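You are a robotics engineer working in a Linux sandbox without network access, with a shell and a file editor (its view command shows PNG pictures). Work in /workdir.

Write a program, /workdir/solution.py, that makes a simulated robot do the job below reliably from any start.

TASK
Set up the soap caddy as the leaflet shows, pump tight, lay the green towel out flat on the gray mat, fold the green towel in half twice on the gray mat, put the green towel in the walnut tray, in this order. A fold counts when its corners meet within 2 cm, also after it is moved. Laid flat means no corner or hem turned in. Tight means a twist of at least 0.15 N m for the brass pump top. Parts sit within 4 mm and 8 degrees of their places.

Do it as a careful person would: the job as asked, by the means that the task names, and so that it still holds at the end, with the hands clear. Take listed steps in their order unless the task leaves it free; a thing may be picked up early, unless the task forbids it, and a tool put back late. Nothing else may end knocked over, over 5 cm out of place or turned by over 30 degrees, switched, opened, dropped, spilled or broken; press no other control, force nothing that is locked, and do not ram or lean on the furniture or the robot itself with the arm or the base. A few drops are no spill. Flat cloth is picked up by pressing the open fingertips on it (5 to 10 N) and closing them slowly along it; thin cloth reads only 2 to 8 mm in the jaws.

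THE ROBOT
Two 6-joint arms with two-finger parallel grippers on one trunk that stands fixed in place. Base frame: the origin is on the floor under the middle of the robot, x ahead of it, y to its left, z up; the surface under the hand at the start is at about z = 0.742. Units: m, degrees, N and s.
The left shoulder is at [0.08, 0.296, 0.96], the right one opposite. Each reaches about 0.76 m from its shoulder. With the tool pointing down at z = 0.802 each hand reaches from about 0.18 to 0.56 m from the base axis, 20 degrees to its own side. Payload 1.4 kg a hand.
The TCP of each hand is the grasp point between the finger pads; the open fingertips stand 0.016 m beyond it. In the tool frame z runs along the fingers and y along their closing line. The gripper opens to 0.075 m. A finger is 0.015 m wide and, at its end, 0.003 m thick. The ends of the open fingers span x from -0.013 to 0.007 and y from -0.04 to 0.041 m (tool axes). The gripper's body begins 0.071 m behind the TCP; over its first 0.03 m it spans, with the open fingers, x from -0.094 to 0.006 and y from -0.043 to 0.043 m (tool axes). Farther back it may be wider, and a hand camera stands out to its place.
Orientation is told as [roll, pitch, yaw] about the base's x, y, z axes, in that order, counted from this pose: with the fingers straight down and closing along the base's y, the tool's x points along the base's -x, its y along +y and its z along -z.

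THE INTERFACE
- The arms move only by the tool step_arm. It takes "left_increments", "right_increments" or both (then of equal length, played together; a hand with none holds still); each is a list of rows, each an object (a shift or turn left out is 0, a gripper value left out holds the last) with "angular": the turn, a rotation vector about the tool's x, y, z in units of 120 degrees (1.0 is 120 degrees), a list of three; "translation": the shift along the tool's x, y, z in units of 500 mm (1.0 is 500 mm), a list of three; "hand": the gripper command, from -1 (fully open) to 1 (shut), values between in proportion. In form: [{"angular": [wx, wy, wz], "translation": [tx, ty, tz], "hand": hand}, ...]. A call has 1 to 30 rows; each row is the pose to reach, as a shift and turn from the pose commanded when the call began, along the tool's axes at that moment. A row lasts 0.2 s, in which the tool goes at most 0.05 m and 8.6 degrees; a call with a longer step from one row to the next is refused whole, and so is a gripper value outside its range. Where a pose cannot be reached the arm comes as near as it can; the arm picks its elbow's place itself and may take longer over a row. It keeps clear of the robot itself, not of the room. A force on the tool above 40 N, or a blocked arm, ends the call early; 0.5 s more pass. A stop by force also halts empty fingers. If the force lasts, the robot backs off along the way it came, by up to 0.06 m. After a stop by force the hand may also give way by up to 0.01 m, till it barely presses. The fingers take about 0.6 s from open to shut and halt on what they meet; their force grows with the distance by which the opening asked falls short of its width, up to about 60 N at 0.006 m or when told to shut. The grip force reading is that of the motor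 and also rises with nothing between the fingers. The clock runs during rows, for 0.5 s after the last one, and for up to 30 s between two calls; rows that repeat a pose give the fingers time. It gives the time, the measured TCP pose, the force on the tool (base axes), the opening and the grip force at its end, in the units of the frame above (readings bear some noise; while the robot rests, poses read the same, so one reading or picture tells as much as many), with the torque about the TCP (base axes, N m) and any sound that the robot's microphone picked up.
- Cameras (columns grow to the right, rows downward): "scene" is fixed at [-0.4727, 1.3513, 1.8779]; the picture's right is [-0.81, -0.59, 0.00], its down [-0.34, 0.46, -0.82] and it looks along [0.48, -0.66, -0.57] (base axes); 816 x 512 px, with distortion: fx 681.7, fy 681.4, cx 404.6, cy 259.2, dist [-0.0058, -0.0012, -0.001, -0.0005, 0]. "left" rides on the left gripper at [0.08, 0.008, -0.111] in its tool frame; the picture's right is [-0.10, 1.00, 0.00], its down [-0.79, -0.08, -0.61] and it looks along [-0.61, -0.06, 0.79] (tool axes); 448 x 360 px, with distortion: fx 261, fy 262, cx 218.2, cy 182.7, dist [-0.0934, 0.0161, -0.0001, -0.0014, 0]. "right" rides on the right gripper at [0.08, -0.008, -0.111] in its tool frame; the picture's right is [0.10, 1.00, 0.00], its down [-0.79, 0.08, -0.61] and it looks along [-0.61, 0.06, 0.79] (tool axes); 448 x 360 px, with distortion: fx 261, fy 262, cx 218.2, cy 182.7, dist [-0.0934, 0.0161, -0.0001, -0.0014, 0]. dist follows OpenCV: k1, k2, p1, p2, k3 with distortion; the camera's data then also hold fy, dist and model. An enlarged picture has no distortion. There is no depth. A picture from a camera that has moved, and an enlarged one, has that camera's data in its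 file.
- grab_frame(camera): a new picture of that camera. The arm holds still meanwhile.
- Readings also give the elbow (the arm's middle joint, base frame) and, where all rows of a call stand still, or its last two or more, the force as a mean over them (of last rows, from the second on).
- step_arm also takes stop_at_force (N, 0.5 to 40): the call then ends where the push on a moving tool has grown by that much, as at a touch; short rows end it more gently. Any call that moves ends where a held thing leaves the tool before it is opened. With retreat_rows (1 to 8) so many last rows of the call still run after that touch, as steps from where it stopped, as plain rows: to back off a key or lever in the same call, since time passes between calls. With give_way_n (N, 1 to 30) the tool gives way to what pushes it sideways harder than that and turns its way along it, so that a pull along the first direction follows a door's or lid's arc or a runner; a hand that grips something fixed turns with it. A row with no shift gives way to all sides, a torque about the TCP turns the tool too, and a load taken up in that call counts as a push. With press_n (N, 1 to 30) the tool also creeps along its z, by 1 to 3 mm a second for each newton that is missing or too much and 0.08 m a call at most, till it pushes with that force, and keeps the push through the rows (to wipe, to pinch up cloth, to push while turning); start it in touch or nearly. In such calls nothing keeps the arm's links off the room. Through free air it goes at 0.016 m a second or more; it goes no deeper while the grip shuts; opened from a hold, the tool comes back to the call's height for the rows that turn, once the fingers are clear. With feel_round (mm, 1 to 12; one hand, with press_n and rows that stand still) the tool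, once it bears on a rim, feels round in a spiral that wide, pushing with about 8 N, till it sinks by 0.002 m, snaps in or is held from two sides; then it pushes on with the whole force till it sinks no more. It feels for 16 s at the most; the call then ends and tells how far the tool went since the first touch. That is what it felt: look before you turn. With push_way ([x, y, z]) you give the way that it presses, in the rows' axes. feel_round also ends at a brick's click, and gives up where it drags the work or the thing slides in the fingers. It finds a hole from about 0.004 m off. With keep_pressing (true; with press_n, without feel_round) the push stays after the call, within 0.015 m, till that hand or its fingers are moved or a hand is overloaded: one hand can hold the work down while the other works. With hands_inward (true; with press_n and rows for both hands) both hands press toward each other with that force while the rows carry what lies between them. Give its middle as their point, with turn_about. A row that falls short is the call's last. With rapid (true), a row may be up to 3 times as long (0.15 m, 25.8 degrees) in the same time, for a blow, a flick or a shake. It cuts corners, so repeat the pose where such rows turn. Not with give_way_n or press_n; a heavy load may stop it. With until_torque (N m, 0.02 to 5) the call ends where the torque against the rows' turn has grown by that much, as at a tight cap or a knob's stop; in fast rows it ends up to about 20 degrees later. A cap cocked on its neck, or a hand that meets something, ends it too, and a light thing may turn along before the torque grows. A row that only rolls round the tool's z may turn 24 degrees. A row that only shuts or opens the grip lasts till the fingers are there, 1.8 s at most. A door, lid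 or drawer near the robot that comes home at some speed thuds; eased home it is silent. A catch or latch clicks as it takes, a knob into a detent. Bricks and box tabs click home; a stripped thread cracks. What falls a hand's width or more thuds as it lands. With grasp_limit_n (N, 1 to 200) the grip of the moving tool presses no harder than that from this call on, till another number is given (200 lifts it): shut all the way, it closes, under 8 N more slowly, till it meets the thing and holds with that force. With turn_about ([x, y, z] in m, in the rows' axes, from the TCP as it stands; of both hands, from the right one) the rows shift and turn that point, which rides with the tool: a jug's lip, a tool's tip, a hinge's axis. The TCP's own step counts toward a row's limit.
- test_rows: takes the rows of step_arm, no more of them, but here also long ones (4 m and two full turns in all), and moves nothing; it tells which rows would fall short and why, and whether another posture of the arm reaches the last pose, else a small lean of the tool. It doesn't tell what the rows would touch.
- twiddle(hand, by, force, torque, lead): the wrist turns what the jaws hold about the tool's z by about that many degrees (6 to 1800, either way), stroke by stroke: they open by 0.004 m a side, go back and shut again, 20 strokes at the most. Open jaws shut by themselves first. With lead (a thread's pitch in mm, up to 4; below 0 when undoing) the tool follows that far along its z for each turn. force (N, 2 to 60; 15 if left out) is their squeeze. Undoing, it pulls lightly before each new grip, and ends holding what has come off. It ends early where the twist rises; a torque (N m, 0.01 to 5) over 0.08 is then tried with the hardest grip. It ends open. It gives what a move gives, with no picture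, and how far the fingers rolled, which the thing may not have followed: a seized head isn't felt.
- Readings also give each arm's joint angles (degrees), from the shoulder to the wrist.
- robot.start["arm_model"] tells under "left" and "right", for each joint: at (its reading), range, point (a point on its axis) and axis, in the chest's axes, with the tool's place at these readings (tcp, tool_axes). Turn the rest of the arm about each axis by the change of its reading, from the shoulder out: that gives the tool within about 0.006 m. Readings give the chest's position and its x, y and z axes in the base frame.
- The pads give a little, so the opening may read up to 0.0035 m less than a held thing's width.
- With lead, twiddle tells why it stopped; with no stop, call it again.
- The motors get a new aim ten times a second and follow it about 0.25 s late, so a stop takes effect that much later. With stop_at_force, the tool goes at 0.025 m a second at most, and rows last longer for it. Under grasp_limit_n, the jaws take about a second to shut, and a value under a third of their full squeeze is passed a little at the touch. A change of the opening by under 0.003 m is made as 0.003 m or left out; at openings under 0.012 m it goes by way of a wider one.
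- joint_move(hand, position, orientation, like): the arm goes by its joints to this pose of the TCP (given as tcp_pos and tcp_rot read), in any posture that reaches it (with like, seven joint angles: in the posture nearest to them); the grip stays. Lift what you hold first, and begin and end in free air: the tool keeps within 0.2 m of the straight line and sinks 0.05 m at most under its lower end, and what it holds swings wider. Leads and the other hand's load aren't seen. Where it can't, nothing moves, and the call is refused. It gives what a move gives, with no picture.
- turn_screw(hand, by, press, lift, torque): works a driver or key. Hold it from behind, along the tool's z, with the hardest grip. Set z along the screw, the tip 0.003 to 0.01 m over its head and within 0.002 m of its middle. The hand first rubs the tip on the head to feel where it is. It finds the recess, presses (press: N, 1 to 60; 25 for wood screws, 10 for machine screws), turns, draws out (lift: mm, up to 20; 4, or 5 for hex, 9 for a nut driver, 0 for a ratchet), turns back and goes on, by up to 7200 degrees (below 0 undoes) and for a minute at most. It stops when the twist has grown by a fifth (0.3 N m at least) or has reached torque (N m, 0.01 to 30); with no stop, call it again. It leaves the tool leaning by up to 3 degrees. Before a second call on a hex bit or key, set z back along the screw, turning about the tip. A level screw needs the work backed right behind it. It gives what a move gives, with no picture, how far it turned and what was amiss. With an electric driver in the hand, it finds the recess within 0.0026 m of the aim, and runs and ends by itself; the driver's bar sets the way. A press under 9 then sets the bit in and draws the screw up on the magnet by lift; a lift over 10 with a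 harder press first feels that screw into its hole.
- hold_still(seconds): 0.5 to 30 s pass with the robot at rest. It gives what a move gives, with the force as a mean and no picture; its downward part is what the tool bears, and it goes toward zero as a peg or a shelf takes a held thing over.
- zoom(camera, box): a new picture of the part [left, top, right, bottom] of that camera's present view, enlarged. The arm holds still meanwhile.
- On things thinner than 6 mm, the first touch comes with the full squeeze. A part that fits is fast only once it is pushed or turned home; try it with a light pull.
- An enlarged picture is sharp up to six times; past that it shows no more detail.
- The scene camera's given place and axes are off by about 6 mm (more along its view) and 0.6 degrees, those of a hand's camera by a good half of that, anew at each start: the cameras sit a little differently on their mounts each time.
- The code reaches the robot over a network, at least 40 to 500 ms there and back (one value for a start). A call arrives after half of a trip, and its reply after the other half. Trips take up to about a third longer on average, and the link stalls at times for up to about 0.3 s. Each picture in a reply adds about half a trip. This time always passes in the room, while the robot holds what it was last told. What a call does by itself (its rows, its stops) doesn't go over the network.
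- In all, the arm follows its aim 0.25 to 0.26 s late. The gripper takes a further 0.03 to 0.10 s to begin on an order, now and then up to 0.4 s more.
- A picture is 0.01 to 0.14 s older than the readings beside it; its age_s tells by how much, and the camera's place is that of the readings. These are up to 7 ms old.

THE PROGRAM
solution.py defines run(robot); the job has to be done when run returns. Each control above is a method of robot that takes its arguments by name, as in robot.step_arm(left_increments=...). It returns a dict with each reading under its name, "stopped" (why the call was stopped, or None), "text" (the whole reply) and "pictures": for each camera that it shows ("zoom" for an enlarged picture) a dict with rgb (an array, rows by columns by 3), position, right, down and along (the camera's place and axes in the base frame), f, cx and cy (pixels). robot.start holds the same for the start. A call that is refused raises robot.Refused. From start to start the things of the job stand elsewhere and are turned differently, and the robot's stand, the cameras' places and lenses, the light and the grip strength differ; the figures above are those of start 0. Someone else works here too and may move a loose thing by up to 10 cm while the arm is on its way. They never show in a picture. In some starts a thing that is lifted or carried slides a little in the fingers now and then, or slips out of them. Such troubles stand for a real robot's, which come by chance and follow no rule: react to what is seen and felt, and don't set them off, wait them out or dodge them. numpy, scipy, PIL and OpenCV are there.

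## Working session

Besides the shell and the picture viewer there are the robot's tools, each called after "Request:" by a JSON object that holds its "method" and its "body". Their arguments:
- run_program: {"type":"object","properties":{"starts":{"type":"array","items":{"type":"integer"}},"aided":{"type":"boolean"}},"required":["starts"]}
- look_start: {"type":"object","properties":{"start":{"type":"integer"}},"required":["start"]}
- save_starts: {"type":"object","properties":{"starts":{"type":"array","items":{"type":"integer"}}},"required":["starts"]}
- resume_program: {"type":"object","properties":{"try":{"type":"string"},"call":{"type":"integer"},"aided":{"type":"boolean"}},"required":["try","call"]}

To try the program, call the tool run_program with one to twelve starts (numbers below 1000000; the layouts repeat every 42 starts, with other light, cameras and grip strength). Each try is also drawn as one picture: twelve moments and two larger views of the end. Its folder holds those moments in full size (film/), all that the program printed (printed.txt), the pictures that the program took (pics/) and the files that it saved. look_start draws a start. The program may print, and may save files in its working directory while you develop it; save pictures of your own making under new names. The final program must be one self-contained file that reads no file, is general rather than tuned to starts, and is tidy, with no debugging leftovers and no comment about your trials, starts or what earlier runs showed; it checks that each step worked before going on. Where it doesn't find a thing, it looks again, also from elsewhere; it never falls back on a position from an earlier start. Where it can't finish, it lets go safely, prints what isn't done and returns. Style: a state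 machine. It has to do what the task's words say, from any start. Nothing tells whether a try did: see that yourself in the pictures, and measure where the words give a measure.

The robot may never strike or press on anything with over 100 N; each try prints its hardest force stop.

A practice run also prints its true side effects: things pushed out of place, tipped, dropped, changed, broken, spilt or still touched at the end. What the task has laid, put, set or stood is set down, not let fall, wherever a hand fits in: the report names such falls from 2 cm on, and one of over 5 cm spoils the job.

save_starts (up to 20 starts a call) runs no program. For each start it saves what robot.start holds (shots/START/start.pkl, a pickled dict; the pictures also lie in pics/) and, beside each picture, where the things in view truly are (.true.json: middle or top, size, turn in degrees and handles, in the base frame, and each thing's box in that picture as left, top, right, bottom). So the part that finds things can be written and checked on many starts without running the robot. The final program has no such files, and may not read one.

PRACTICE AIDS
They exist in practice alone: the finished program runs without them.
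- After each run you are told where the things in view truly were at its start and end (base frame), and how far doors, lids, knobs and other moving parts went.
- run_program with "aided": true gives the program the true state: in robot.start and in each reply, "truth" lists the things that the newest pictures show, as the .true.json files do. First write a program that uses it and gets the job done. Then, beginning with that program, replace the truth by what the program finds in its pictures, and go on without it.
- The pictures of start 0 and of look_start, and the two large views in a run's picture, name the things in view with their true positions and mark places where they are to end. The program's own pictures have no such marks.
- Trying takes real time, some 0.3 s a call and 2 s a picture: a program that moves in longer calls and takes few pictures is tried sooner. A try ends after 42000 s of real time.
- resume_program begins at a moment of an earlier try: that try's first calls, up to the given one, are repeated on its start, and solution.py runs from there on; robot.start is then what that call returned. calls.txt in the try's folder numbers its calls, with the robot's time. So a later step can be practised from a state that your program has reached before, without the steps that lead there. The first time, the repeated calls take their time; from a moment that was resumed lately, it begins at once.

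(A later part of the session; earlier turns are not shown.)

```bash
cd /workdir/dev; cat src/70_cloth.py src/90_job.py; cat x.py t_b.py rec.py build.py
```

```text
# ---------------------------------------------------------------- handling cloth

TOWEL_LENGTH, TOWEL_WIDTH = 0.30, 0.20
TIP = np.array([0.0, 0.0, FINGERTIP])
AHEAD, LEFT = np.eye(3)[:2]


class Patch:
    """The towel as these views show it from above: its outline, and where that runs out of sight."""
    CELL = 0.002

    def __init__(self, views, middle, solids, height=MAT_TOP + 0.004):
        self.chart = Chart(middle[:2] - 0.4, middle[:2] + 0.4, height, self.CELL)
        total, count = self.chart.votes(views, GREEN, solids)
        green = cv2.morphologyEx(np.uint8((count > 0) & (total > count - 0.6)), cv2.MORPH_OPEN, disc(1))
        green = cv2.morphologyEx(green, cv2.MORPH_CLOSE, disc(3))
        rings = cv2.findContours(green, cv2.RETR_EXTERNAL, cv2.CHAIN_APPROX_NONE)[0]
        ring = max(rings, key=cv2.contourArea, default=np.zeros((3, 1, 2), np.int32))
        self.area = cv2.contourArea(ring) * self.CELL ** 2
        self.outline = self.chart.place(ring[:, 0])
        self.mask = cv2.drawContours(np.zeros_like(green), [ring], 0, 1, -1)
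        self.middle = self.chart.points[self.mask > 0].mean(0)
        self.unsure = self.outline[cv2.dilate(np.uint8(count == 0), disc(3))[ring[:, 0, 1], ring[:, 0, 0]] > 0]
        self.views, self.count = views, count  # DEV

    def corner(self, way, near=None, within=0.04):
        """The outline's farthest point that way (near a place, if given), and the direction from it into the cloth."""
        reach = self.outline @ way
        if near is not None:
            reach -= 10 * np.maximum(norm((self.outline - near)[:, :2]) - within, 0)
        tip = self.outline[reach > reach.max() - 0.0015]
        tip = tip[norm(tip - self.outline[reach.argmax()]) < 0.015].mean(0)
        inside = self.chart.points[self.mask > 0] - tip
        return tip, unit(inside[norm(inside) < 0.04].sum(0))


class Hands:
    """Pinches cloth, and leads it along paths of the fingertips with one hand or both."""

    def __init__(self, body):
        self.body = body

    def strain(self, arm, poses, opening, shun_other=True):
        """The cost of each of these hand poses in reach and room."""
        joints = arm.solve(poses)
        cost = shortfall(leeway(joints), -DEG, 12 * DEG)
        obstacles = self.body.obstacles(arm)[:None if shun_other else -1]
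        some = np.isfinite(cost)
        room = arm.room(joints[some], obstacles, finger_points(opening)[::2] - [0, 0, 0.012])
        cost[some] += shortfall(room, 0.0, 0.012)
        return cost

    def pinch_pose(self, arm, spot, closing, opening, freedom=20 * DEG):
        """The best hand pose to pinch at a spot, the jaws closing about along the given direction."""
        yaws = bearing(closing) + np.add.outer([-np.pi / 2, np.pi / 2], np.linspace(-freedom, freedom, 9))
        yaw, tilt = grid(yaws.ravel(), np.arange(-30, 51, 5) * DEG)
        poses = hand_pose(spot, yaw, tilt) @ shift(-TIP)
        cost = self.strain(arm, poses, opening) + self.strain(arm, raised(poses, 0.05), opening)
        cost += 3 * tilt ** 2 + (wrap(yaw - yaws.mean() - np.pi / 2, np.pi) / freedom) ** 2
        cost += 0.3 * wrap(yaw - arm.outward(spot)) ** 2
        if not np.isfinite(cost.min()):
            raise Setback(f'the {arm.side} hand cannot get at the towel')
        print('pinch', arm.side, spot * 1e3, round(cost.min(), 1), round(wrap(yaw[cost.argmin()]) / DEG), round(tilt[cost.argmin()] / DEG))  # DEV
        return poses[cost.argmin()]

    def pinch(self, poses):
        """Comes down to these poses (by arm), presses the fingertips on the cloth and closes them along it."""
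        body = self.body
        above = {arm: raised(pose, 0.02) for arm, pose in poses.items()}
        body.follow({arm: [nudged(arm.pose(), *np.multiply(between(arm.pose(), above[arm]), k / 6)) for k in range(1, 7)]
                     + [pose] for arm, pose in poses.items()}, pace=0.01)
        rows = {f'{arm.side}_increments': [as_row(np.eye(4), arm.opening * min(1, k / 8)) for k in range(11, -2, -1)]
                for arm in poses}
        body.send(**rows, press_n=5, grasp_limit_n=200)
        for arm in poses:
            arm.opening = 0.0
            print(' pinched', arm.width, between(poses[arm], arm.pose())[0] * 1e3)  # DEV

    def course(self, arm, points, yaws, alone):
        """Hand poses along a path of the fingertips: steady, upright and near the yaws, as far as reach and room let."""
        swerve, tilt = grid(np.arange(-60, 61, 15) * DEG, np.arange(-30, 81, 10) * DEG)
        poses = hand_pose(points[:, None], yaws[:, None] + swerve, tilt) @ shift(-TIP)
        costs = self.strain(arm, poses, 0.005, alone) + tilt ** 2 + swerve ** 2
        before, total, trail = arm.pose()[None], np.zeros(1), []
        for row, cost in zip(poses, costs):
            steps = total + 8 * cdist(row[:, :3, :3].reshape(-1, 9), before[:, :3, :3].reshape(-1, 9)) ** 2
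            before, total = row, steps.min(1) + cost
            trail.append(steps.argmin(1))
        if not np.isfinite(total.min()):
            raise Setback(f'the {arm.side} hand cannot lead the towel there')
        chosen = [total.argmin()]
        for previous in trail[:0:-1]:
            chosen.append(previous[chosen[-1]])
        return poses[np.arange(len(points)), chosen[::-1]]

    def lead(self, ways, yaws=None, pace=0.025):
        """Moves the fingertips through points (equally many, by arm), the hands turning toward the yaws."""
        corners = {arm: np.vstack([apply(arm.pose(), TIP), way]) for arm, way in ways.items()}
        lengths = np.max([norm(np.diff(points, axis=0)) for points in corners.values()], 0)
        moments = np.concatenate([k + np.linspace(0, 1, int(length / 0.03) + 2)[1:] for k, length in enumerate(lengths)])
        courses = {}
        for arm, points in corners.items():
            first = bearing(arm.pose()[:3, 1]) - np.pi / 2
            turns = first + np.linspace(0, wrap(yaws[arm] - first) if yaws else 0, len(moments))
            courses[arm] = self.course(arm, resample(points, range(len(points)), moments), turns, len(ways) == 1)
        if len(ways) == 2:
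            for poses in zip(*courses.values()):
                one, other = (arm.obstacle(arm.solve(pose)) for arm, pose in zip(courses, poses))
                if gap(one.centres, one.radii, [other]) < 0.005:
                    raise Setback('the hands would meet')
        if not self.body.follow(courses, pace=pace) or min(arm.width for arm in ways) < 0.0008:
            raise Setback('the towel is not in the jaws')

    def lookout(self, arm):
        """Takes a hand high over its half of the mat, from where its camera sees all of the mat."""
        mat, way = self.body.things['mat'].pose[:3, 3], 1 if arm is self.body.left else -1
        height, tilt = grid(np.arange(0.28, 0.43, 0.01), np.arange(0, 31, 5) * DEG)
        eyes = mat + np.stack([-0.16 - height * np.tan(tilt + 3 * DEG), 0.15 * way + 0 * tilt, height], -1)
        poses = hand_pose(eyes, 0, tilt) @ shift(-arm.rig.mount()[:3, 3])
        arm.opening = 0.02
        self.body.travel(arm, poses[(self.strain(arm, poses, 0.02) + tilt - 8 * height).argmin()])
        return self.body.picture(arm)


# ---------------------------------------------------------------- the job

class Job:
    """The state machine. Each state does its step, checks it, and gives the next state.

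    After a setback the hands are freed and the state is tried again, a few times at most.
    """
    TRIES = 5

    def __init__(self, robot):
        self.body = Body(robot)
        self.scout = Scout(self.body)
        self.fitter = Fitter(self.body, self.scout)
        self.troubles = (Setback, robot.Refused)
        self.states = {
            'find the things': self.find_things,
            'seat the bottle': lambda: self.seat('bottle', 'set the pump on'),
            'set the pump on': lambda: self.seat('pump', 'tighten the pump'),
            'tighten the pump': self.tighten_pump,
            'seat the candle': lambda: self.seat('candle', 'seat the dish'),
            'seat the dish': lambda: self.seat('dish', 'seat the soap'),
            'seat the soap': lambda: self.seat('soap', None),
        }

    def find_things(self):
        self.scout.survey_left()
        return 'seat the bottle'

    def seat(self, name, following):
        if name == 'bottle':
            self.fitter.clear_the_way()
        self.fitter.place(name)
        return following

    def tighten_pump(self):
        return 'seat the candle' if self.fitter.tighten() else 'set the pump on'

    def free_hands(self):
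        """Sets down what is held, opens the jaws and lifts them clear."""
        body = self.body
        if body.left.held and body.left.width > 0.012:
            body.rise(body.left)
            self.fitter.set_aside()
        for arm in (body.left, body.right):
            if arm.held:
                arm.held.pose, arm.held = None, None
            if arm.pose()[2, 3] < TABLE + 0.15:
                body.set_jaws([arm], min(OPEN, arm.width + 0.012))
                body.rise(arm, 0.08)

    def run(self, state='find the things'):
        tries, upset = Counter(), False
        while state and tries[state] < self.TRIES:
            tries[state] += 1
            try:
                if upset:
                    self.free_hands()
                checkpoint(self.body, state)  # DEV
                state, upset = self.states[state](), False
            except self.troubles as trouble:
                print(f'Setback in "{state}": {trouble}')
                upset = True
        if state:
            steps = list(self.states)
            print('Not done:', ', '.join(steps[steps.index(state):]))


def run(robot):
    Job(robot).run()
def own(rec): return np.array(true_of(rec,'towel')['own_corners'])
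def tell(rec,tag=''):
    g=true_of(rec,'towel')
    if g: print('!!',rec.n,tag,str((own(rec)*1e3).astype(int).tolist()).replace(', ',','),g.get('lies_open'),g.get('top_z'))
def scene(rec,at,w=.5,tag=''):
    p=pickle.load(open('/workdir/shots/%d/start.pkl'%(int(os.getcwd().split('start')[-1])%42),'rb'))['pictures']['scene']
    l=apply(inverse(stated_camera(p)),np.array(at,float)); u=np.array([p['cx'],p['cy']])+p['f']*l[:2]/l[2]; h=p['f']*w/l[2]/2
    rec.zoom(camera='scene',box=[int(v) for v in (u[0]-1.24*h,u[1]-h,u[0]+1.24*h,u[1]+h)]); tell(rec,tag)
_pinit=Patch.__init__
def _logged_patch(s,views,*a,**k):
    _pinit(s,views,*a,**k)
    if not os.getcwd().startswith('/workdir/runs'): return
    W=[v.shows(s.chart.points)*1. for v in views]
    im=sum(sample(v.rgb,v.project(s.chart.points))*w[...,None] for v,w in zip(views,W))/np.maximum(sum(W),1)[...,None]
    im=np.clip(im[:,:,::-1]*1.3,0,255).astype(np.uint8).copy()
    for P,c in ((s.outline,(255,255,0)),(s.unsure,(0,0,255))):
        u=np.round(s.chart.cells(P)).astype(int)[::3]; im[u[:,1],u[:,0]]=c
    im=im.transpose(1,0,2)[::-1,::-1][100:300,70:330].copy(); cv2.putText(im,str(views[-1].n),(2,12),0,.45,(0,255,255),1)
    cv2.imwrite('patch_%04d.png'%views[-1].n,im)
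Patch.__init__=_logged_patch
def own(rec): return np.array(true_of(rec,'towel')['own_corners'])
def tell(rec,tag=''):
    g=true_of(rec,'towel')
    if g: print('!!',rec.n,tag,str((own(rec)*1e3).astype(int).tolist()).replace(', ',','),g.get('lies_open'),g.get('top_z'))
def scene(rec,at,w=.5,tag=''):
    p=pickle.load(open('/workdir/shots/%d/start.pkl'%(int(os.getcwd().split('start')[-1])%42),'rb'))['pictures']['scene']
    l=apply(inverse(stated_camera(p)),np.array(at,float)); u=np.array([p['cx'],p['cy']])+p['f']*l[:2]/l[2]; h=p['f']*w/l[2]/2
    rec.zoom(camera='scene',box=[int(v) for v in (u[0]-1.24*h,u[1]-h,u[0]+1.24*h,u[1]+h)]); tell(rec,tag)
_pinit=Patch.__init__
def _logged_patch(s,views,*a,**k):
    _pinit(s,views,*a,**k)
    if not os.getcwd().startswith('/workdir/runs'): return
    W=[v.shows(s.chart.points)*1. for v in views]
    im=sum(sample(v.rgb,v.project(s.chart.points))*w[...,None] for v,w in zip(views,W))/np.maximum(sum(W),1)[...,None]
    im=np.clip(im[:,:,::-1]*1.3,0,255).astype(np.uint8).copy()
    for P,c in ((s.outline,(255,255,0)),(s.unsure,(0,0,255))):
        u=np.round(s.chart.cells(P)).astype(int)[::3]; im[u[:,1],u[:,0]]=c
    im=im.transpose(1,0,2)[::-1,::-1][100:300,70:330].copy(); cv2.putText(im,str(views[-1].n),(2,12),0,.45,(0,255,255),1)
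    cv2.imwrite('patch_%04d.png'%views[-1].n,im)
Patch.__init__=_logged_patch
def main(rec):
    b=resumed(rec,'029_start0/cp_84.pkl'); R,L=b.right,b.left; h=Hands(b); m=b.things['mat'].pose[:3,3]+.002*UP
    look=lambda *arms: Patch([h.lookout(a) for a in arms],m,b.solids()+ROBOT_BODY)
    def grab(arm,patch,way):
        tip,inward=patch.corner(way); spot=tip+.018*inward; spot[2]=MAT_TOP
        P=h.pinch_pose(arm,spot,np.cross(UP,inward),.05); arm.opening=.05; b.travel(arm,raised(P,.06)); h.pinch({arm:P}); b.picture(arm,spot,.12); tell(rec,'pinched')
    b.park(R); p=look(R,L); b.travel(L,b.posture(L,25,.26,.99,10))
    grab(R,p,-LEFT)
    h.lead({R:m+[[0,-.1,.2],[-.03,.05,.38],[-.03,.16,.38]]},{R:50*DEG}); scene(rec,m+[0,.15,.2])
    h.lead({R:m+[[-.03,.13,.34],[-.03,-.17,.04],[-.03,-.21,.02]]},{R:45*DEG}); scene(rec,m,.4)
    p=look(L); print('!! len',norm(p.corner(LEFT)[0]-apply(R.pose(),TIP))); grab(L,p,LEFT); checkpoint(b,'diag')
    d=.16; W=np.array([[0,0,.1],[.05,0,.2],[.14,0,.2],[.12,0,.16],[-.03,0,.04],[-.09,0,.01]])
    h.lead({L:m+W[:3]+d*LEFT,R:m+W[:3]-d*LEFT},{L:-45*DEG,R:45*DEG}); scene(rec,m+[.1,0,.1])
    h.lead({L:m+W[3:]+d*LEFT,R:m+W[3:]-d*LEFT})
    b.set_jaws([L],.04); b.rise(L); p=look(L); scene(rec,m,.4); checkpoint(b,'tri')

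# ======================================================= development only
import pickle, time, traceback, sys, os
np.set_printoptions(precision=1, suppress=True, linewidth=200)
class Rec:
    """Logs every call; pictures are in pics/ by call number."""
    def __init__(s, robot, first=0):
        s.robot, s.start, s.n, s.truth, s.clock = robot, robot.start, first, {}, 0
        s.f = open('log.pkl', 'wb') if type(robot).__name__ != 'Replay' else None
        s.keep('start', {}, robot.start)
    def keep(s, name, kw, r):
        for t in r.get('truth') or []: s.truth[t['name']] = t
        s.clock = r.get('clock', s.clock)
        if s.f:
            q = dict(r); q['pictures'] = {k: {a: b for a, b in p.items() if a != 'rgb'} for k, p in (r.get('pictures') or {}).items()}
            pickle.dump((s.n, name, kw, q), s.f); s.f.flush()
    def __getattr__(s, name):
        if name.startswith('__'): raise AttributeError(name)
        if name == 'Refused': return s.robot.Refused
        def call(**kw):
            s.n += 1
            r = getattr(s.robot, name)(**kw)
            s.keep(name, kw, r)
            if name != 'zoom':
                x = [l for l in r['text'].split('\n') if not l.startswith(('left_', 'right_', 'chest', 'clock')) and ' joints allow' not in l]
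                if x: print(f'   [{s.n}]', ' | '.join(x)[:230])
            return r
        return call
def true_of(rec, name):
    return next((t for n, t in rec.truth.items() if n.endswith({'pump': 'top'}.get(name, name))), None)
def show_things(body, names=None):
    for t in body.things.values():
        g = true_of(body.robot, t.name)
        if names and t.name not in names: continue
        if t.pose is None: print(t.name, None, end='; ')
        elif g: print(t.name, (t.centre() - g.get('centre', g.get('top'))) * 1e3, round(wrap(bearing(t.pose[:3, 0]) / DEG - g['yaw'], 90), 1), end='; ')
    print()
_picture = Body.picture
def _logged_picture(s, arm, *a, **k):
    v = _picture(s, arm, *a, **k); v.n = s.robot.n
    if not s.robot.f: s.robot.robot.views[v.n] = v
    return v
Body.picture = _logged_picture
def plain(o):
    if type(o).__name__ in ('Solid',): return ('Solid', o.pose, o.half * 2, o.is_round)
    return o
def checkpoint(body, label, **extra):
    d = dict(things={n: t.pose for n, t in body.things.items()}, wood=body.wood, unseen={k: plain(v) for k, v in body.unseen.items()}, extra=extra, n=body.robot.n,
             arms={a.side: dict(play=a.play, wind=a.wind, slack=a.slack, opening=a.opening, joints=a.joints, width=a.width, grasp=a.grasp, held=a.held and a.held.name, values=a.rig.values, mount=a.rig.stated_mount) for a in (body.left, body.right)})
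    if body.robot.f: pickle.dump(d, open(f'cp_{body.robot.n}.pkl', 'wb'))
    print(f'== {label} call {body.robot.n} t={body.robot.clock:.0f} cpu={time.process_time():.0f}')
def restore(body, d):
    for n, p in d['things'].items(): body.things[n].pose = p
    body.wood = d['wood']; body.unseen = {k: Solid(*v[1:]) for k, v in d['unseen'].items()}
    for a in (body.left, body.right):
        e = d['arms'][a.side]
        for k in ('play', 'wind', 'slack', 'opening', 'joints', 'width', 'grasp'): setattr(a, k, e[k])
        a.held = e['held'] and body.things[e['held']]; a.rig.values = e['values']; a.rig.stated_mount = e['mount']
    return d['extra']
class Tee:
    def __init__(s): s.f, s.out, s.buf = open('out.txt', 'w'), sys.stdout, ''
    def write(s, t):
        s.f.write(t); s.f.flush(); s.buf += t
        *lines, s.buf = s.buf.split('\n')
        for l in lines:
            for key in ('EXC', 'Setback', 'Not done', 'lost', 'SLID', '!!', 'filled False'):
                if key in l: s.out.write(l[l.index(key):][:(400 if key in ('EXC', '!!') else 90)] + '\n'); break
    def flush(s): pass
def run(robot):
    rec = Rec(robot); sys.stdout = tee = Tee()
    try: main(rec)
    except Exception as e:
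        tb = traceback.extract_tb(e.__traceback__)
        print('EXC', repr(e)[:300], [(f.name, f.lineno) for f in tb[2:]])
    print(); sys.stdout = tee.out
def resumed(rec, path, n=None):
    d = pickle.load(open('/workdir/runs/' + path, 'rb')); rec.n = n or d['n']
    now = rec.start
    rec.start = pickle.load(open('/workdir/shots/0/start.pkl', 'rb'))
    b = Body(rec); b.extra = restore(b, d)
    if n:
        for a in (b.left, b.right): a.note(now)
    return b
_fitrun = Fit.run
def _logged_fit(s, *a):
    _fitrun(s, *a)
    if len(s.views) <= 2 and s.things and os.getcwd().startswith('/workdir/runs'):
        with open('fits.pkl', 'ab') as f:
            for v in s.views:
                P = [v.outline(t, t.pose)[0] for t in s.things]
                pickle.dump((getattr(v, 'n', 0), [v.project(p[v.shows(p, others(s.scenery, t))]) for p, t in zip(P, s.things)], v.tool, v.camera, v.opening, {t.name: t.pose for t in s.scenery}), f)
Fit.run = _logged_fit
import glob,sys
# build.py [dev_tail.py] : concatenates the modules (and the recorder with a dev entry point)
s=''.join(open(f).read() for f in sorted(glob.glob('/workdir/dev/src/*.py')))
open('/workdir/dev/sol.py','w').write(s)
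if len(sys.argv)>1 and sys.argv[1]!='lib':
    if sys.argv[1]=='final': s=''.join(l for l in s.splitlines(True) if not l.rstrip().endswith('# DEV'))
    else: s+=open('/workdir/dev/rec.py').read()+open(sys.argv[1]).read()
    open('/workdir/solution.py','w').write(s.rstrip()+'\n')
```

```bash
cd /workdir/dev; cat src/20_things.py src/50_scout.py
```

```text
# ---------------------------------------------------------------- shapes

def ball(radius):
    lattice = np.array([p for p in itertools.product((-1, 0, 1), repeat=3) if any(p)], float)
    return unit(lattice) * radius


def block(size, rounding, foot=0.0):
    """Corner points of a box with rounded edges that stands on the height foot."""
    half = np.array(size) / 2 - rounding
    corners = np.array(list(itertools.product((-1, 1), repeat=3)))
    points = [corner * half + p for corner in corners for p in ball(rounding) if (p * corner >= 0).all()]
    return np.array(points) + [0, 0, foot + size[2] / 2]


def drum(radius, foot, top, bevel=0.0005):
    around = heading(np.arange(32) * np.pi / 16)
    levels = [(radius - bevel, foot), (radius, foot + bevel), (radius, top - bevel), (radius - bevel, top)]
    return np.vstack([around * r + UP * z for r, z in levels])


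def rod(start, end, radius):
    return np.vstack([ball(radius) + start, ball(radius) + end])


def round_rim(centre, diameter, count=28):
    """Points and outward directions along the edge of a round hollow."""
    outward = heading(np.arange(count) * 2 * np.pi / count)
    return np.hstack([centre + outward * diameter / 2, outward])


def square_rim(centre, size, count=10):
    along = np.linspace(-0.85, 0.85, count)[:, None]
    half = np.array([size[0], size[1], 0]) / 2
    sides = [(heading(a), heading(a + np.pi / 2)) for a in np.arange(4) * np.pi / 2]
    return np.vstack([np.hstack([centre + (out + along * side) * half, out + 0 * along]) for out, side in sides])


class Solid:
    """A box, or an upright cylinder, for collision and line-of-sight checks."""

    def __init__(self, pose, size, is_round=False):
        self.pose, self.half, self.is_round = pose, np.array(size) / 2, is_round

    def placed(self, pose):
        return Solid(pose @ self.pose, self.half * 2, self.is_round)

    def bounds(self):
        extent = np.abs(self.pose[:3, :3]) @ self.half
        return self.pose[:3, 3] - extent, self.pose[:3, 3] + extent

    def skin(self):
        """A few points all over its surface."""
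        points = np.stack(grid(*[(-1.0, 0.0, 1.0)] * 3), -1)
        if self.is_round:
            points[:, :2] = unit(points[:, :2])
        return apply(self.pose, points * self.half)

    def distance(self, points):
        local = apply(inverse(self.pose), points)
        if self.is_round:
            beyond = np.stack([norm(local[..., :2]), np.abs(local[..., 2])], -1) - self.half[1:]
        else:
            beyond = np.abs(local) - self.half
        return norm(np.maximum(beyond, 0)) + np.minimum(beyond.max(-1), 0)

    def hides(self, eye, points, margin=0.001):
        back = inverse(self.pose)
        start = apply(back, eye)
        way = apply(back, points) - start + 1e-12
        first, second = (-self.half - margin - start) / way, (self.half + margin - start) / way
        enter, leave = np.minimum(first, second).max(-1), np.maximum(first, second).min(-1)
        return (enter < leave) & (leave > 0) & (enter < 1 - 0.004 / norm(way))


class Balls:
    """A cluster of balls as an obstacle."""

    def __init__(self, centres, radii):
        self.centres, self.radii = centres, radii

    def bounds(self):
        return self.centres.min(0) - self.radii.max(), self.centres.max(0) + self.radii.max()

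    def distance(self, points):
        return (cdist(points.reshape(-1, 3), self.centres) - self.radii).min(-1).reshape(points.shape[:-1])


def gap(centres, radii, obstacles, enough=0.032):
    """Least distance, up to enough, from each set of balls (... x n x 3) to the obstacles."""
    least = np.full(centres.shape[:-1], enough)
    radii = np.broadcast_to(radii, least.shape)
    least, radii, points = least.ravel(), radii.ravel(), centres.reshape(-1, 3)
    low, high = points.T - radii - enough, points.T + radii + enough
    for obstacle in obstacles:
        first, last = obstacle.bounds()
        near = np.nonzero((low[2] < last[2]) & (high[2] > first[2]))[0]
        for k in (0, 1):
            near = near[(low[k, near] < last[k]) & (high[k, near] > first[k])]
        if len(near):
            least[near] = np.minimum(least[near], obstacle.distance(points[near]) - radii[near])
    return least.reshape(centres.shape[:-1]).min(-1)


def box_solid(size, foot=0.0, x=0.0):
    return Solid(shift([x, 0, foot + size[2] / 2]), size)


def drum_solid(radius, foot, top):
    return Solid(shift([0, 0, (foot + top) / 2]), (2 * radius, 2 * radius, top - foot), True)


class Thing:
    """A rigid thing: convex pieces and rims for the cameras, solids for the hands, and its pose.

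    The colour is told against the table's wood (log red/green, log green/blue, log brightness),
    as lower and upper bounds. A part that is seated has a base, with which it moves.
    """

    def __init__(self, name, colour, pieces, solids, rims=()):
        self.name, self.colour, self.pieces, self.own_solids = name, np.array(colour), pieces, solids
        self.rims = np.vstack(rims) if len(rims) else np.zeros((0, 6))
        self.points = np.vstack(pieces)
        self.middle = (self.points.min(0) + self.points.max(0)) / 2
        self.pose = None
        self.base, self.pose_on_base = None, None

    def centre(self):
        return apply(self.pose, self.middle)

    def foot(self):
        return apply(self.pose, self.points)[:, 2].min()

    def solids(self, pose=None):
        pose = self.pose if pose is None else pose
        return [] if pose is None else [solid.placed(pose) for solid in self.own_solids]

    def resting(self, attitude, floor=TABLE):
        """The pose in which it lies on the floor in that attitude, its middle over the origin."""
        middle = apply(attitude, self.middle)
        return shift([-middle[0], -middle[1], floor - apply(attitude, self.points)[:, 2].min()]) @ attitude


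# ---------------------------------------------------------------- the things of the job

BLUE = [(-0.9, -0.9, -1.4), (-0.19, -0.31, 0.1)]
RED = [(0.3, -0.1, -1.2), (0.9, 0.45, 0.2)]
CREAM = [(-0.12, -0.02, -0.55), (-0.022, 0.14, 0.6)]
BRASS = [(0.03, 0.23, -1.3), (0.3, 1.2, 0.3)]
BEECH = [(0.05, 0.05, -0.9), (0.17, 0.25, 0.3)]
WHITE = [(-0.18, -0.34, -0.15), (-0.04, -0.15, 0.8)]
GRAY = [(-0.2, -0.38, -0.6), (-0.06, -0.18, 0.05)]
WALNUT = [(0.06, -0.25, -1.9), (0.4, 0.1, -0.55)]
GREEN = [(-0.6, -0.27, -1.6), (-0.175, 0.15, 0.3)]

MAT_SIZE = (0.31, 0.41)
CADDY_HEIGHT = 0.022
BOTTLE_POCKET = np.array([0.0335, 0.034, CADDY_HEIGHT])
CANDLE_POCKET = np.array([0.0335, -0.0375, CADDY_HEIGHT])
DISH_POCKET = np.array([-0.032, 0.0, CADDY_HEIGHT])
BOTTLE_SHOULDER = 0.076
BOTTLE_HEIGHT = 0.090
THREAD_START = 0.086
THREAD_END = 0.079
THREAD_PITCH = 0.003
STAND_HEIGHT = 0.040
TUBE_LENGTH = 0.0365
LEAFLET_LEAN = 27 * DEG


def make_things():
    board = turn('y', LEAFLET_LEAN)
    things = [
        Thing('mat', GRAY, [block(MAT_SIZE + (0.002,), 0.0001)], []),
        Thing('caddy', WHITE, [block((0.136, 0.136, CADDY_HEIGHT), 0.002)],
              [box_solid((0.136, 0.136, CADDY_HEIGHT))],
              [square_rim(BOTTLE_POCKET, (0.051, 0.051)), round_rim(CANDLE_POCKET, 0.043),
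               square_rim(DISH_POCKET, (0.0573, 0.0773))]),
        Thing('bottle', BLUE,
              [block((0.05, 0.05, BOTTLE_SHOULDER), 0.002), drum(0.010, BOTTLE_SHOULDER, BOTTLE_HEIGHT)],
              [box_solid((0.05, 0.05, BOTTLE_SHOULDER)), drum_solid(0.010, BOTTLE_SHOULDER, BOTTLE_HEIGHT)],
              [round_rim(UP * BOTTLE_HEIGHT, 0.012, 16)]),
        Thing('candle', RED, [drum(0.021, 0, 0.05, 0.002)], [drum_solid(0.021, 0, 0.05)]),
        Thing('dish', BLUE, [block((0.056, 0.076, 0.018), 0.002)], [box_solid((0.056, 0.076, 0.018))],
              [square_rim(UP * 0.018, (0.043, 0.063))]),
        Thing('soap', CREAM, [block((0.04, 0.06, 0.022), 0.004)], [box_solid((0.04, 0.06, 0.022))]),
        Thing('stand', BEECH, [block((0.056, 0.056, STAND_HEIGHT), 0.002)],
              [box_solid((0.056, 0.056, STAND_HEIGHT))]),
        Thing('pump', BRASS,
              [drum(0.015, 0, 0.019), drum(0.0043, 0.019, 0.0345), drum(0.0093, 0.0345, 0.0453, 0.001),
               rod((0, 0, 0.0407), (0.03, 0, 0.0398), 0.0028), rod((0.03, 0, 0.0398), (0.032, 0, 0.0355), 0.0022),
               rod((0, 0, 0), (0, 0, 0.0026 - TUBE_LENGTH), 0.0026)],
              [drum_solid(0.015, 0, 0.019), drum_solid(0.009, 0.019, 0.045),
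               box_solid((0.034, 0.006, 0.011), 0.033, 0.017), drum_solid(0.0025, -TUBE_LENGTH, 0)]),
        Thing('tray', WALNUT, [block((0.18, 0.23, 0.022), 0.004)], [box_solid((0.18, 0.23, 0.022))]),
        Thing('leaflet', WHITE, [apply(board, block((0.004, 0.42, 0.297), 0.0005))],
              [Solid(board @ shift([0.08, 0, 0.15]), (0.166, 0.422, 0.3))]),
    ]
    return {thing.name: thing for thing in things}


# ---------------------------------------------------------------- the robot's own shape

FINGER_OUTLINE = [(0.006, -0.065), (0.006, FINGERTIP), (-0.008, FINGERTIP), (-0.049, -0.028),
                  (-0.075, -0.043), (-0.096, -0.048), (-0.096, -0.065)]


def finger_thickness(z):
    return np.interp(z, (-0.065, -0.055, -0.035, -0.01, FINGERTIP), (0.024, 0.024, 0.015, 0.008, 0.003))


def finger_skin():
    """Points on both faces of a finger whose pad lies at y = 0."""
    corners = np.array(FINGER_OUTLINE)
    flat = [a + (b - a) * t for a, b in zip(corners, corners[1:])
            for t in np.linspace(0, 1, int(norm(b - a) / 0.007) + 1, endpoint=False)]
    flat += [(x, z) for z in (0.003, -0.009, -0.021, -0.036, -0.055) for x in np.arange(-0.005, z - 0.016, -0.013)]
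    x, z = np.array(flat).T
    return np.vstack([np.stack([x, 0 * x, z], -1), np.stack([x, finger_thickness(z), z], -1)])


FINGER_SKIN = finger_skin()
HAND_BALLS = np.array(
    [(x, y, -0.08, 0.014) for x in (-0.084, -0.064, -0.044, -0.024, -0.005) for y in (-0.032, -0.011, 0.011, 0.032)]
    + [(-0.044, 0, z, 0.032) for z in (-0.11, -0.135, -0.16, -0.185)] + [(-0.08, 0, -0.105, 0.02)]
    + [(x, 0, -0.122, 0.012) for x in (0.0, 0.02, 0.04, 0.06)] + [(0.086, 0, -0.12, 0.023)])
ARM_BALLS = {1: [(0, 0, z, 0.045) for z in (0.07, 0.14, 0.2)],
             2: [(0, 0, 0, 0.055)] + [(-0.06, 0, z, 0.042) for z in (0.04, 0.09, 0.14, 0.19, 0.245)],
             3: [(0, 0, 0.035, 0.036), (-0.07, 0, 0.068, 0.046)]}
ROBOT_BODY = [Solid(shift([0.037, 0, 0.824]), (0.256, 0.91, 0.058)), Solid(shift([0, 0, 1.3]), (0.1, 0.1, 0.9), True),
              Solid(shift([0.06, 0.3, 0.92]), (0.12, 0.12, 0.16), True),
              Solid(shift([0.06, -0.3, 0.92]), (0.12, 0.12, 0.16), True)]


def finger_points(opening):
    one = FINGER_SKIN + [0, opening / 2, 0]
    return np.vstack([one, one * [1, -1, 1]])


# ---------------------------------------------------------------- finding things

RINGS = ((0.2, 0.98, 0), (0.3, 1.04, 12), (0.35, 1.09, 30))
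SWINGS = {'left': ((-40, 15, 70), (55, 20, -20), (-25, 5, 35)), 'right': ((-40, 5), (5, -25, -55), (-50, -15))}
PARTS = ('bottle', 'candle', 'stand', 'dish', 'soap', 'pump')
TABLE_AREA = ((0.12, -0.75), (0.9, 0.85))
TILES = np.stack(grid(np.arange(0.3, 0.8, 0.15), np.arange(-0.6, 0.7, 0.15), [TABLE]), -1)


def glimpse(views, thing):
    """Finds a large thing roughly, in single pictures of an arm that is not calibrated yet."""
    tries = []
    for view in views:
        middles = TILES[norm(TILES - view.on_level([224, 70], TABLE)) < 0.2]
        tries.append(scan([view], thing, middles, np.arange(0, 360, 10) * DEG, ROBOT_BODY))
    thing.pose, score = ranked(tries)[0]
    if score < 0.35:
        raise Setback(f'the {thing.name} was not found')


class Scout:
    """Finds the things with the hands' cameras, and calibrates the arms on them."""

    def __init__(self, body):
        self.body, self.things = body, body.things
        self.scenery = list(body.things.values())

    def sweep(self, arm):
        """Views of all of the table on the arm's side."""
        views = []
        for ring, swings in zip(RINGS, SWINGS[arm.side]):
            for swing in swings:
                self.body.travel(arm, self.body.posture(arm, swing, *ring))
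                views.append(self.body.picture(arm))
        return views

    def circle(self, arm, thing, distances, slant, width=None):
        """Views of a thing from different sides."""
        views, target = [], thing.centre()
        for distance in distances:
            self.body.aim(arm, target, distance, views, slant, thing)
            views.append(self.body.picture(arm, *((target, width) if width else ())))
        return views

    def find(self, views, thing, tumbled=False):
        """Sets the pose of a thing from these views, or clears it; gives the evidence."""
        solids = self.body.solids(thing) + ROBOT_BODY
        stand, caddy, bottle = (self.things[name] for name in ('stand', 'caddy', 'bottle'))
        if np.ptp(thing.points) > 0.15:
            tries = [scan(views, thing, TILES, np.arange(-28, 29, 7) * DEG, solids)]
        else:
            tries = [seek(views, thing, self.scenery, TABLE_AREA, TABLE, tumbled)]
        if tumbled and thing.name in PARTS and caddy.pose is not None:
            area = caddy.pose[:2, 3] + [[-0.09], [0.09]]
            tries.append(seek(views, thing, self.scenery, area, TABLE + CADDY_HEIGHT, tumbled))
        for holder, height in ((stand, STAND_HEIGHT), (bottle, THREAD_START)) if thing.name == 'pump' else ():
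            if holder.pose is not None:
                poses = raised(holder.pose, height) @ turn('z', np.arange(0, 360, 10) * DEG)
                tries.append(best_pose(views, thing, poses, solids, 0.03, 0.003))
        pose, score = ranked(tries)[0]
        thing.pose = pose if score > 0.15 else None
        return score

    def survey_left(self):
        """Calibrates the left arm on the caddy and finds what stands around it."""
        arm, caddy = self.body.left, self.things['caddy']
        self.body.park(self.body.right)
        views = self.sweep(arm)
        glimpse(views[:6], caddy)
        views += self.circle(arm, caddy, [0.3, 0.22] * 4, 25 * DEG)
        calibrate(arm.rig, views, [caddy], [caddy])
        for name in ('leaflet', 'mat'):
            self.find(views[:9], self.things[name])
        for name in PARTS:
            self.find(views, self.things[name])
        loose = {thing: usual_freedom(thing) for thing in self.scenery if thing.pose is not None}
        Fit(views, loose, (), self.scenery, [arm.rig]).run((6, 3, 2))
        del self.body.unseen['table']
        if self.things['leaflet'].pose is not None:
            del self.body.unseen['ahead']

    def survey_right(self):
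        """Calibrates the right arm on the mat and the tray."""
        body, mat, tray = self.body, self.things['mat'], self.things['tray']
        body.unseen['table'] = OVER_THE_TABLE
        body.park(body.left)
        views = self.sweep(body.right)
        glimpse(views[:4], tray)
        views += self.circle(body.right, tray, [0.32, 0.25] * 3, 25 * DEG)
        calibrate(body.right.rig, views, [mat, tray], [tray])
        body.unseen['right'] = Solid(shift([0.5, tray.pose[1, 3] - 0.69, 1]), (2, 1, 2))
        del body.unseen['table']

    def find_spout(self, views, span=180):
        pump = self.things['pump']
        spout = Thing('spout', pump.colour, pump.pieces[3:5], [])
        poses = pump.pose @ turn('z', np.arange(-span, span + 1, 4) * DEG)
        lowest = apply(poses, spout.points)[..., 2].min(1)
        poses = poses[lowest >= min(TABLE - 0.003, lowest.max())]
        pose, score = best_pose(views, spout, poses, self.body.solids(pump) + pump.solids()[:2], 0, 1)
        if score > 0.2:
            pump.pose = pose

    def find_wick(self, arm, views):
        """Turns the candle's pose over if the end that shows best belies it: only the top has the wick."""
        candle, views = self.things['candle'], list(views)
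        for _ in range(4):
            facing = [unit(view.eye - candle.centre()) @ candle.pose[:3, 2] for view in views]
            best = np.abs(facing).argmax()
            if abs(facing[best]) > 0.5:
                break
            self.body.aim(arm, candle.centre(), 0.21, views[2:], 55 * DEG, candle)
            views.append(self.body.picture(arm, candle.centre(), 0.14))
        end = apply(candle.pose, ball(0.003) * np.linspace(0, 1, 8)[:, None, None] + 2 * candle.middle * (facing[best] > 0))
        redness = sample(views[best].hue[..., 0], views[best].project(end))
        print(' wick', facing[best], np.median(redness) - redness.min())  # DEV
        if (np.median(redness) - redness.min() > 0.14) != (facing[best] > 0):
            candle.pose = candle.pose @ shift(2 * candle.middle) @ turn('x', np.pi)

    def refit(self, views, thing, pose, freedom, reaches):
        """Fits a thing in these views, starting from a pose; gives its new pose and the evidence."""
        before, thing.pose = thing.pose, pose
        caddy = self.things['caddy']
        anchors = [caddy] if thing.base else []
        Fit(views, {thing: freedom}, anchors, self.scenery, known_cameras=len(views) == 1).run(reaches)
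        if thing.name == 'pump' and thing is not self.body.left.held:
            self.find_spout(views)
        pose, thing.pose = thing.pose, before
        return pose, evidence(views, thing, pose, self.body.solids(thing))[0]

    def confirm(self, views, thing):
        """Fits a thing anew, from two views on also tipped; tells whether it is still about where it was."""
        solids = self.body.solids(thing)
        shifted = best_pose(views, thing, [thing.pose], solids, 0.006, 0.001)[0]
        pose, score = self.refit(views, thing, shifted, usual_freedom(thing), (6, 3, 2))
        print('confirm', thing.name, round(score, 2), end=' ')  # DEV
        if len(views) > 1:
            tips = [0 * UP, *heading(np.arange(8) * np.pi / 4) * 11 * DEG, *heading(np.arange(12) * np.pi / 6) * 22 * DEG]
            poses = [nudged(thing.pose, rise * UP, tip) for tip in tips for rise in (0, 0.005, 0.01)]
            start = pose if score > 0.6 else best_pose(views, thing, poses, solids, 0.012, 0.002)[0]
            tipped, better = self.refit(views, thing, start, ANY_WAY, (10, 6, 3, 2))
            print(round(better, 2), np.concatenate(between(pose, tipped))[2:5] * 1e3, end=' ')  # DEV
            if better > score + 0.05:
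                pose, score = tipped, better
        print(np.concatenate(between(thing.pose, pose))[[0, 1, 2, 5]] * 1e3)  # DEV
        if score >= 0.3:
            thing.pose = pose
        return score >= 0.3

    def is_gone(self, views, thing):
        """Whether these views show the thing's place, and show it empty."""
        solids = self.body.solids(thing) + ROBOT_BODY
        shown = [view for view in views if norm(view.eye - thing.centre()) < 0.45
                 and view.share_of(thing, solids) > 0.6]
        return bool(shown) and best_pose(shown, thing, [thing.pose], solids, 0.004, 0.001)[1] < 0.25

    def search(self, arm, thing, views):
        """Finds a thing that is not where it was: in these views, else from higher up, else all over the table."""
        self.body.unseen['table'] = OVER_THE_TABLE
        last = np.append((arm.pose() if thing.pose is None else thing.pose)[:2, 3], TABLE)
        thing.pose, views = None, list(views)
        self.follow_bases()
        for distance in (0.3, 0.36):
            self.body.aim(arm, last, distance, views[-1:])
            views.append(self.body.picture(arm))
        if self.find(views, thing, tumbled=True) < 0.4:
            views += self.sweep(arm)
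            if self.find(views, thing, tumbled=True) < 0.2:
                raise Setback(f'the {thing.name} was not found')
        self.follow_bases()
        del self.body.unseen['table']

    def follow_bases(self):
        for thing in self.scenery:
            if thing.base:
                thing.pose = None if thing.base.pose is None else thing.base.pose @ thing.pose_on_base

    def inspect(self, arm, thing):
        """Looks closely at a part from two sides, and checks that what stands around it is still there."""
        views = []
        for _ in range(4):
            if thing.pose is None:
                self.search(arm, thing, views)
            views, closer = [], []
            for _ in range(2):
                self.body.aim(arm, thing.centre(), 0.21, views, 20 * DEG, thing)
                views.append(self.body.picture(arm))
                closer.append(self.body.picture(arm, thing.centre(), 0.14))
            around = [self.things[name] for name in ('caddy',) + PARTS if name != thing.name]
            gone = [other for other in around if not other.base and (other.pose is None or self.is_gone(views, other))]
            for lost in gone:
                print('lost', lost.name)  # DEV
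                self.search(arm, lost, views)
            if self.confirm(closer, thing):
                return self.find_wick(arm, closer) if thing.name == 'candle' else None
            print('lost', thing.name)  # DEV
            thing.base = None
            self.search(arm, thing, views)
        raise Setback(f'the {thing.name} could not be made out')
```

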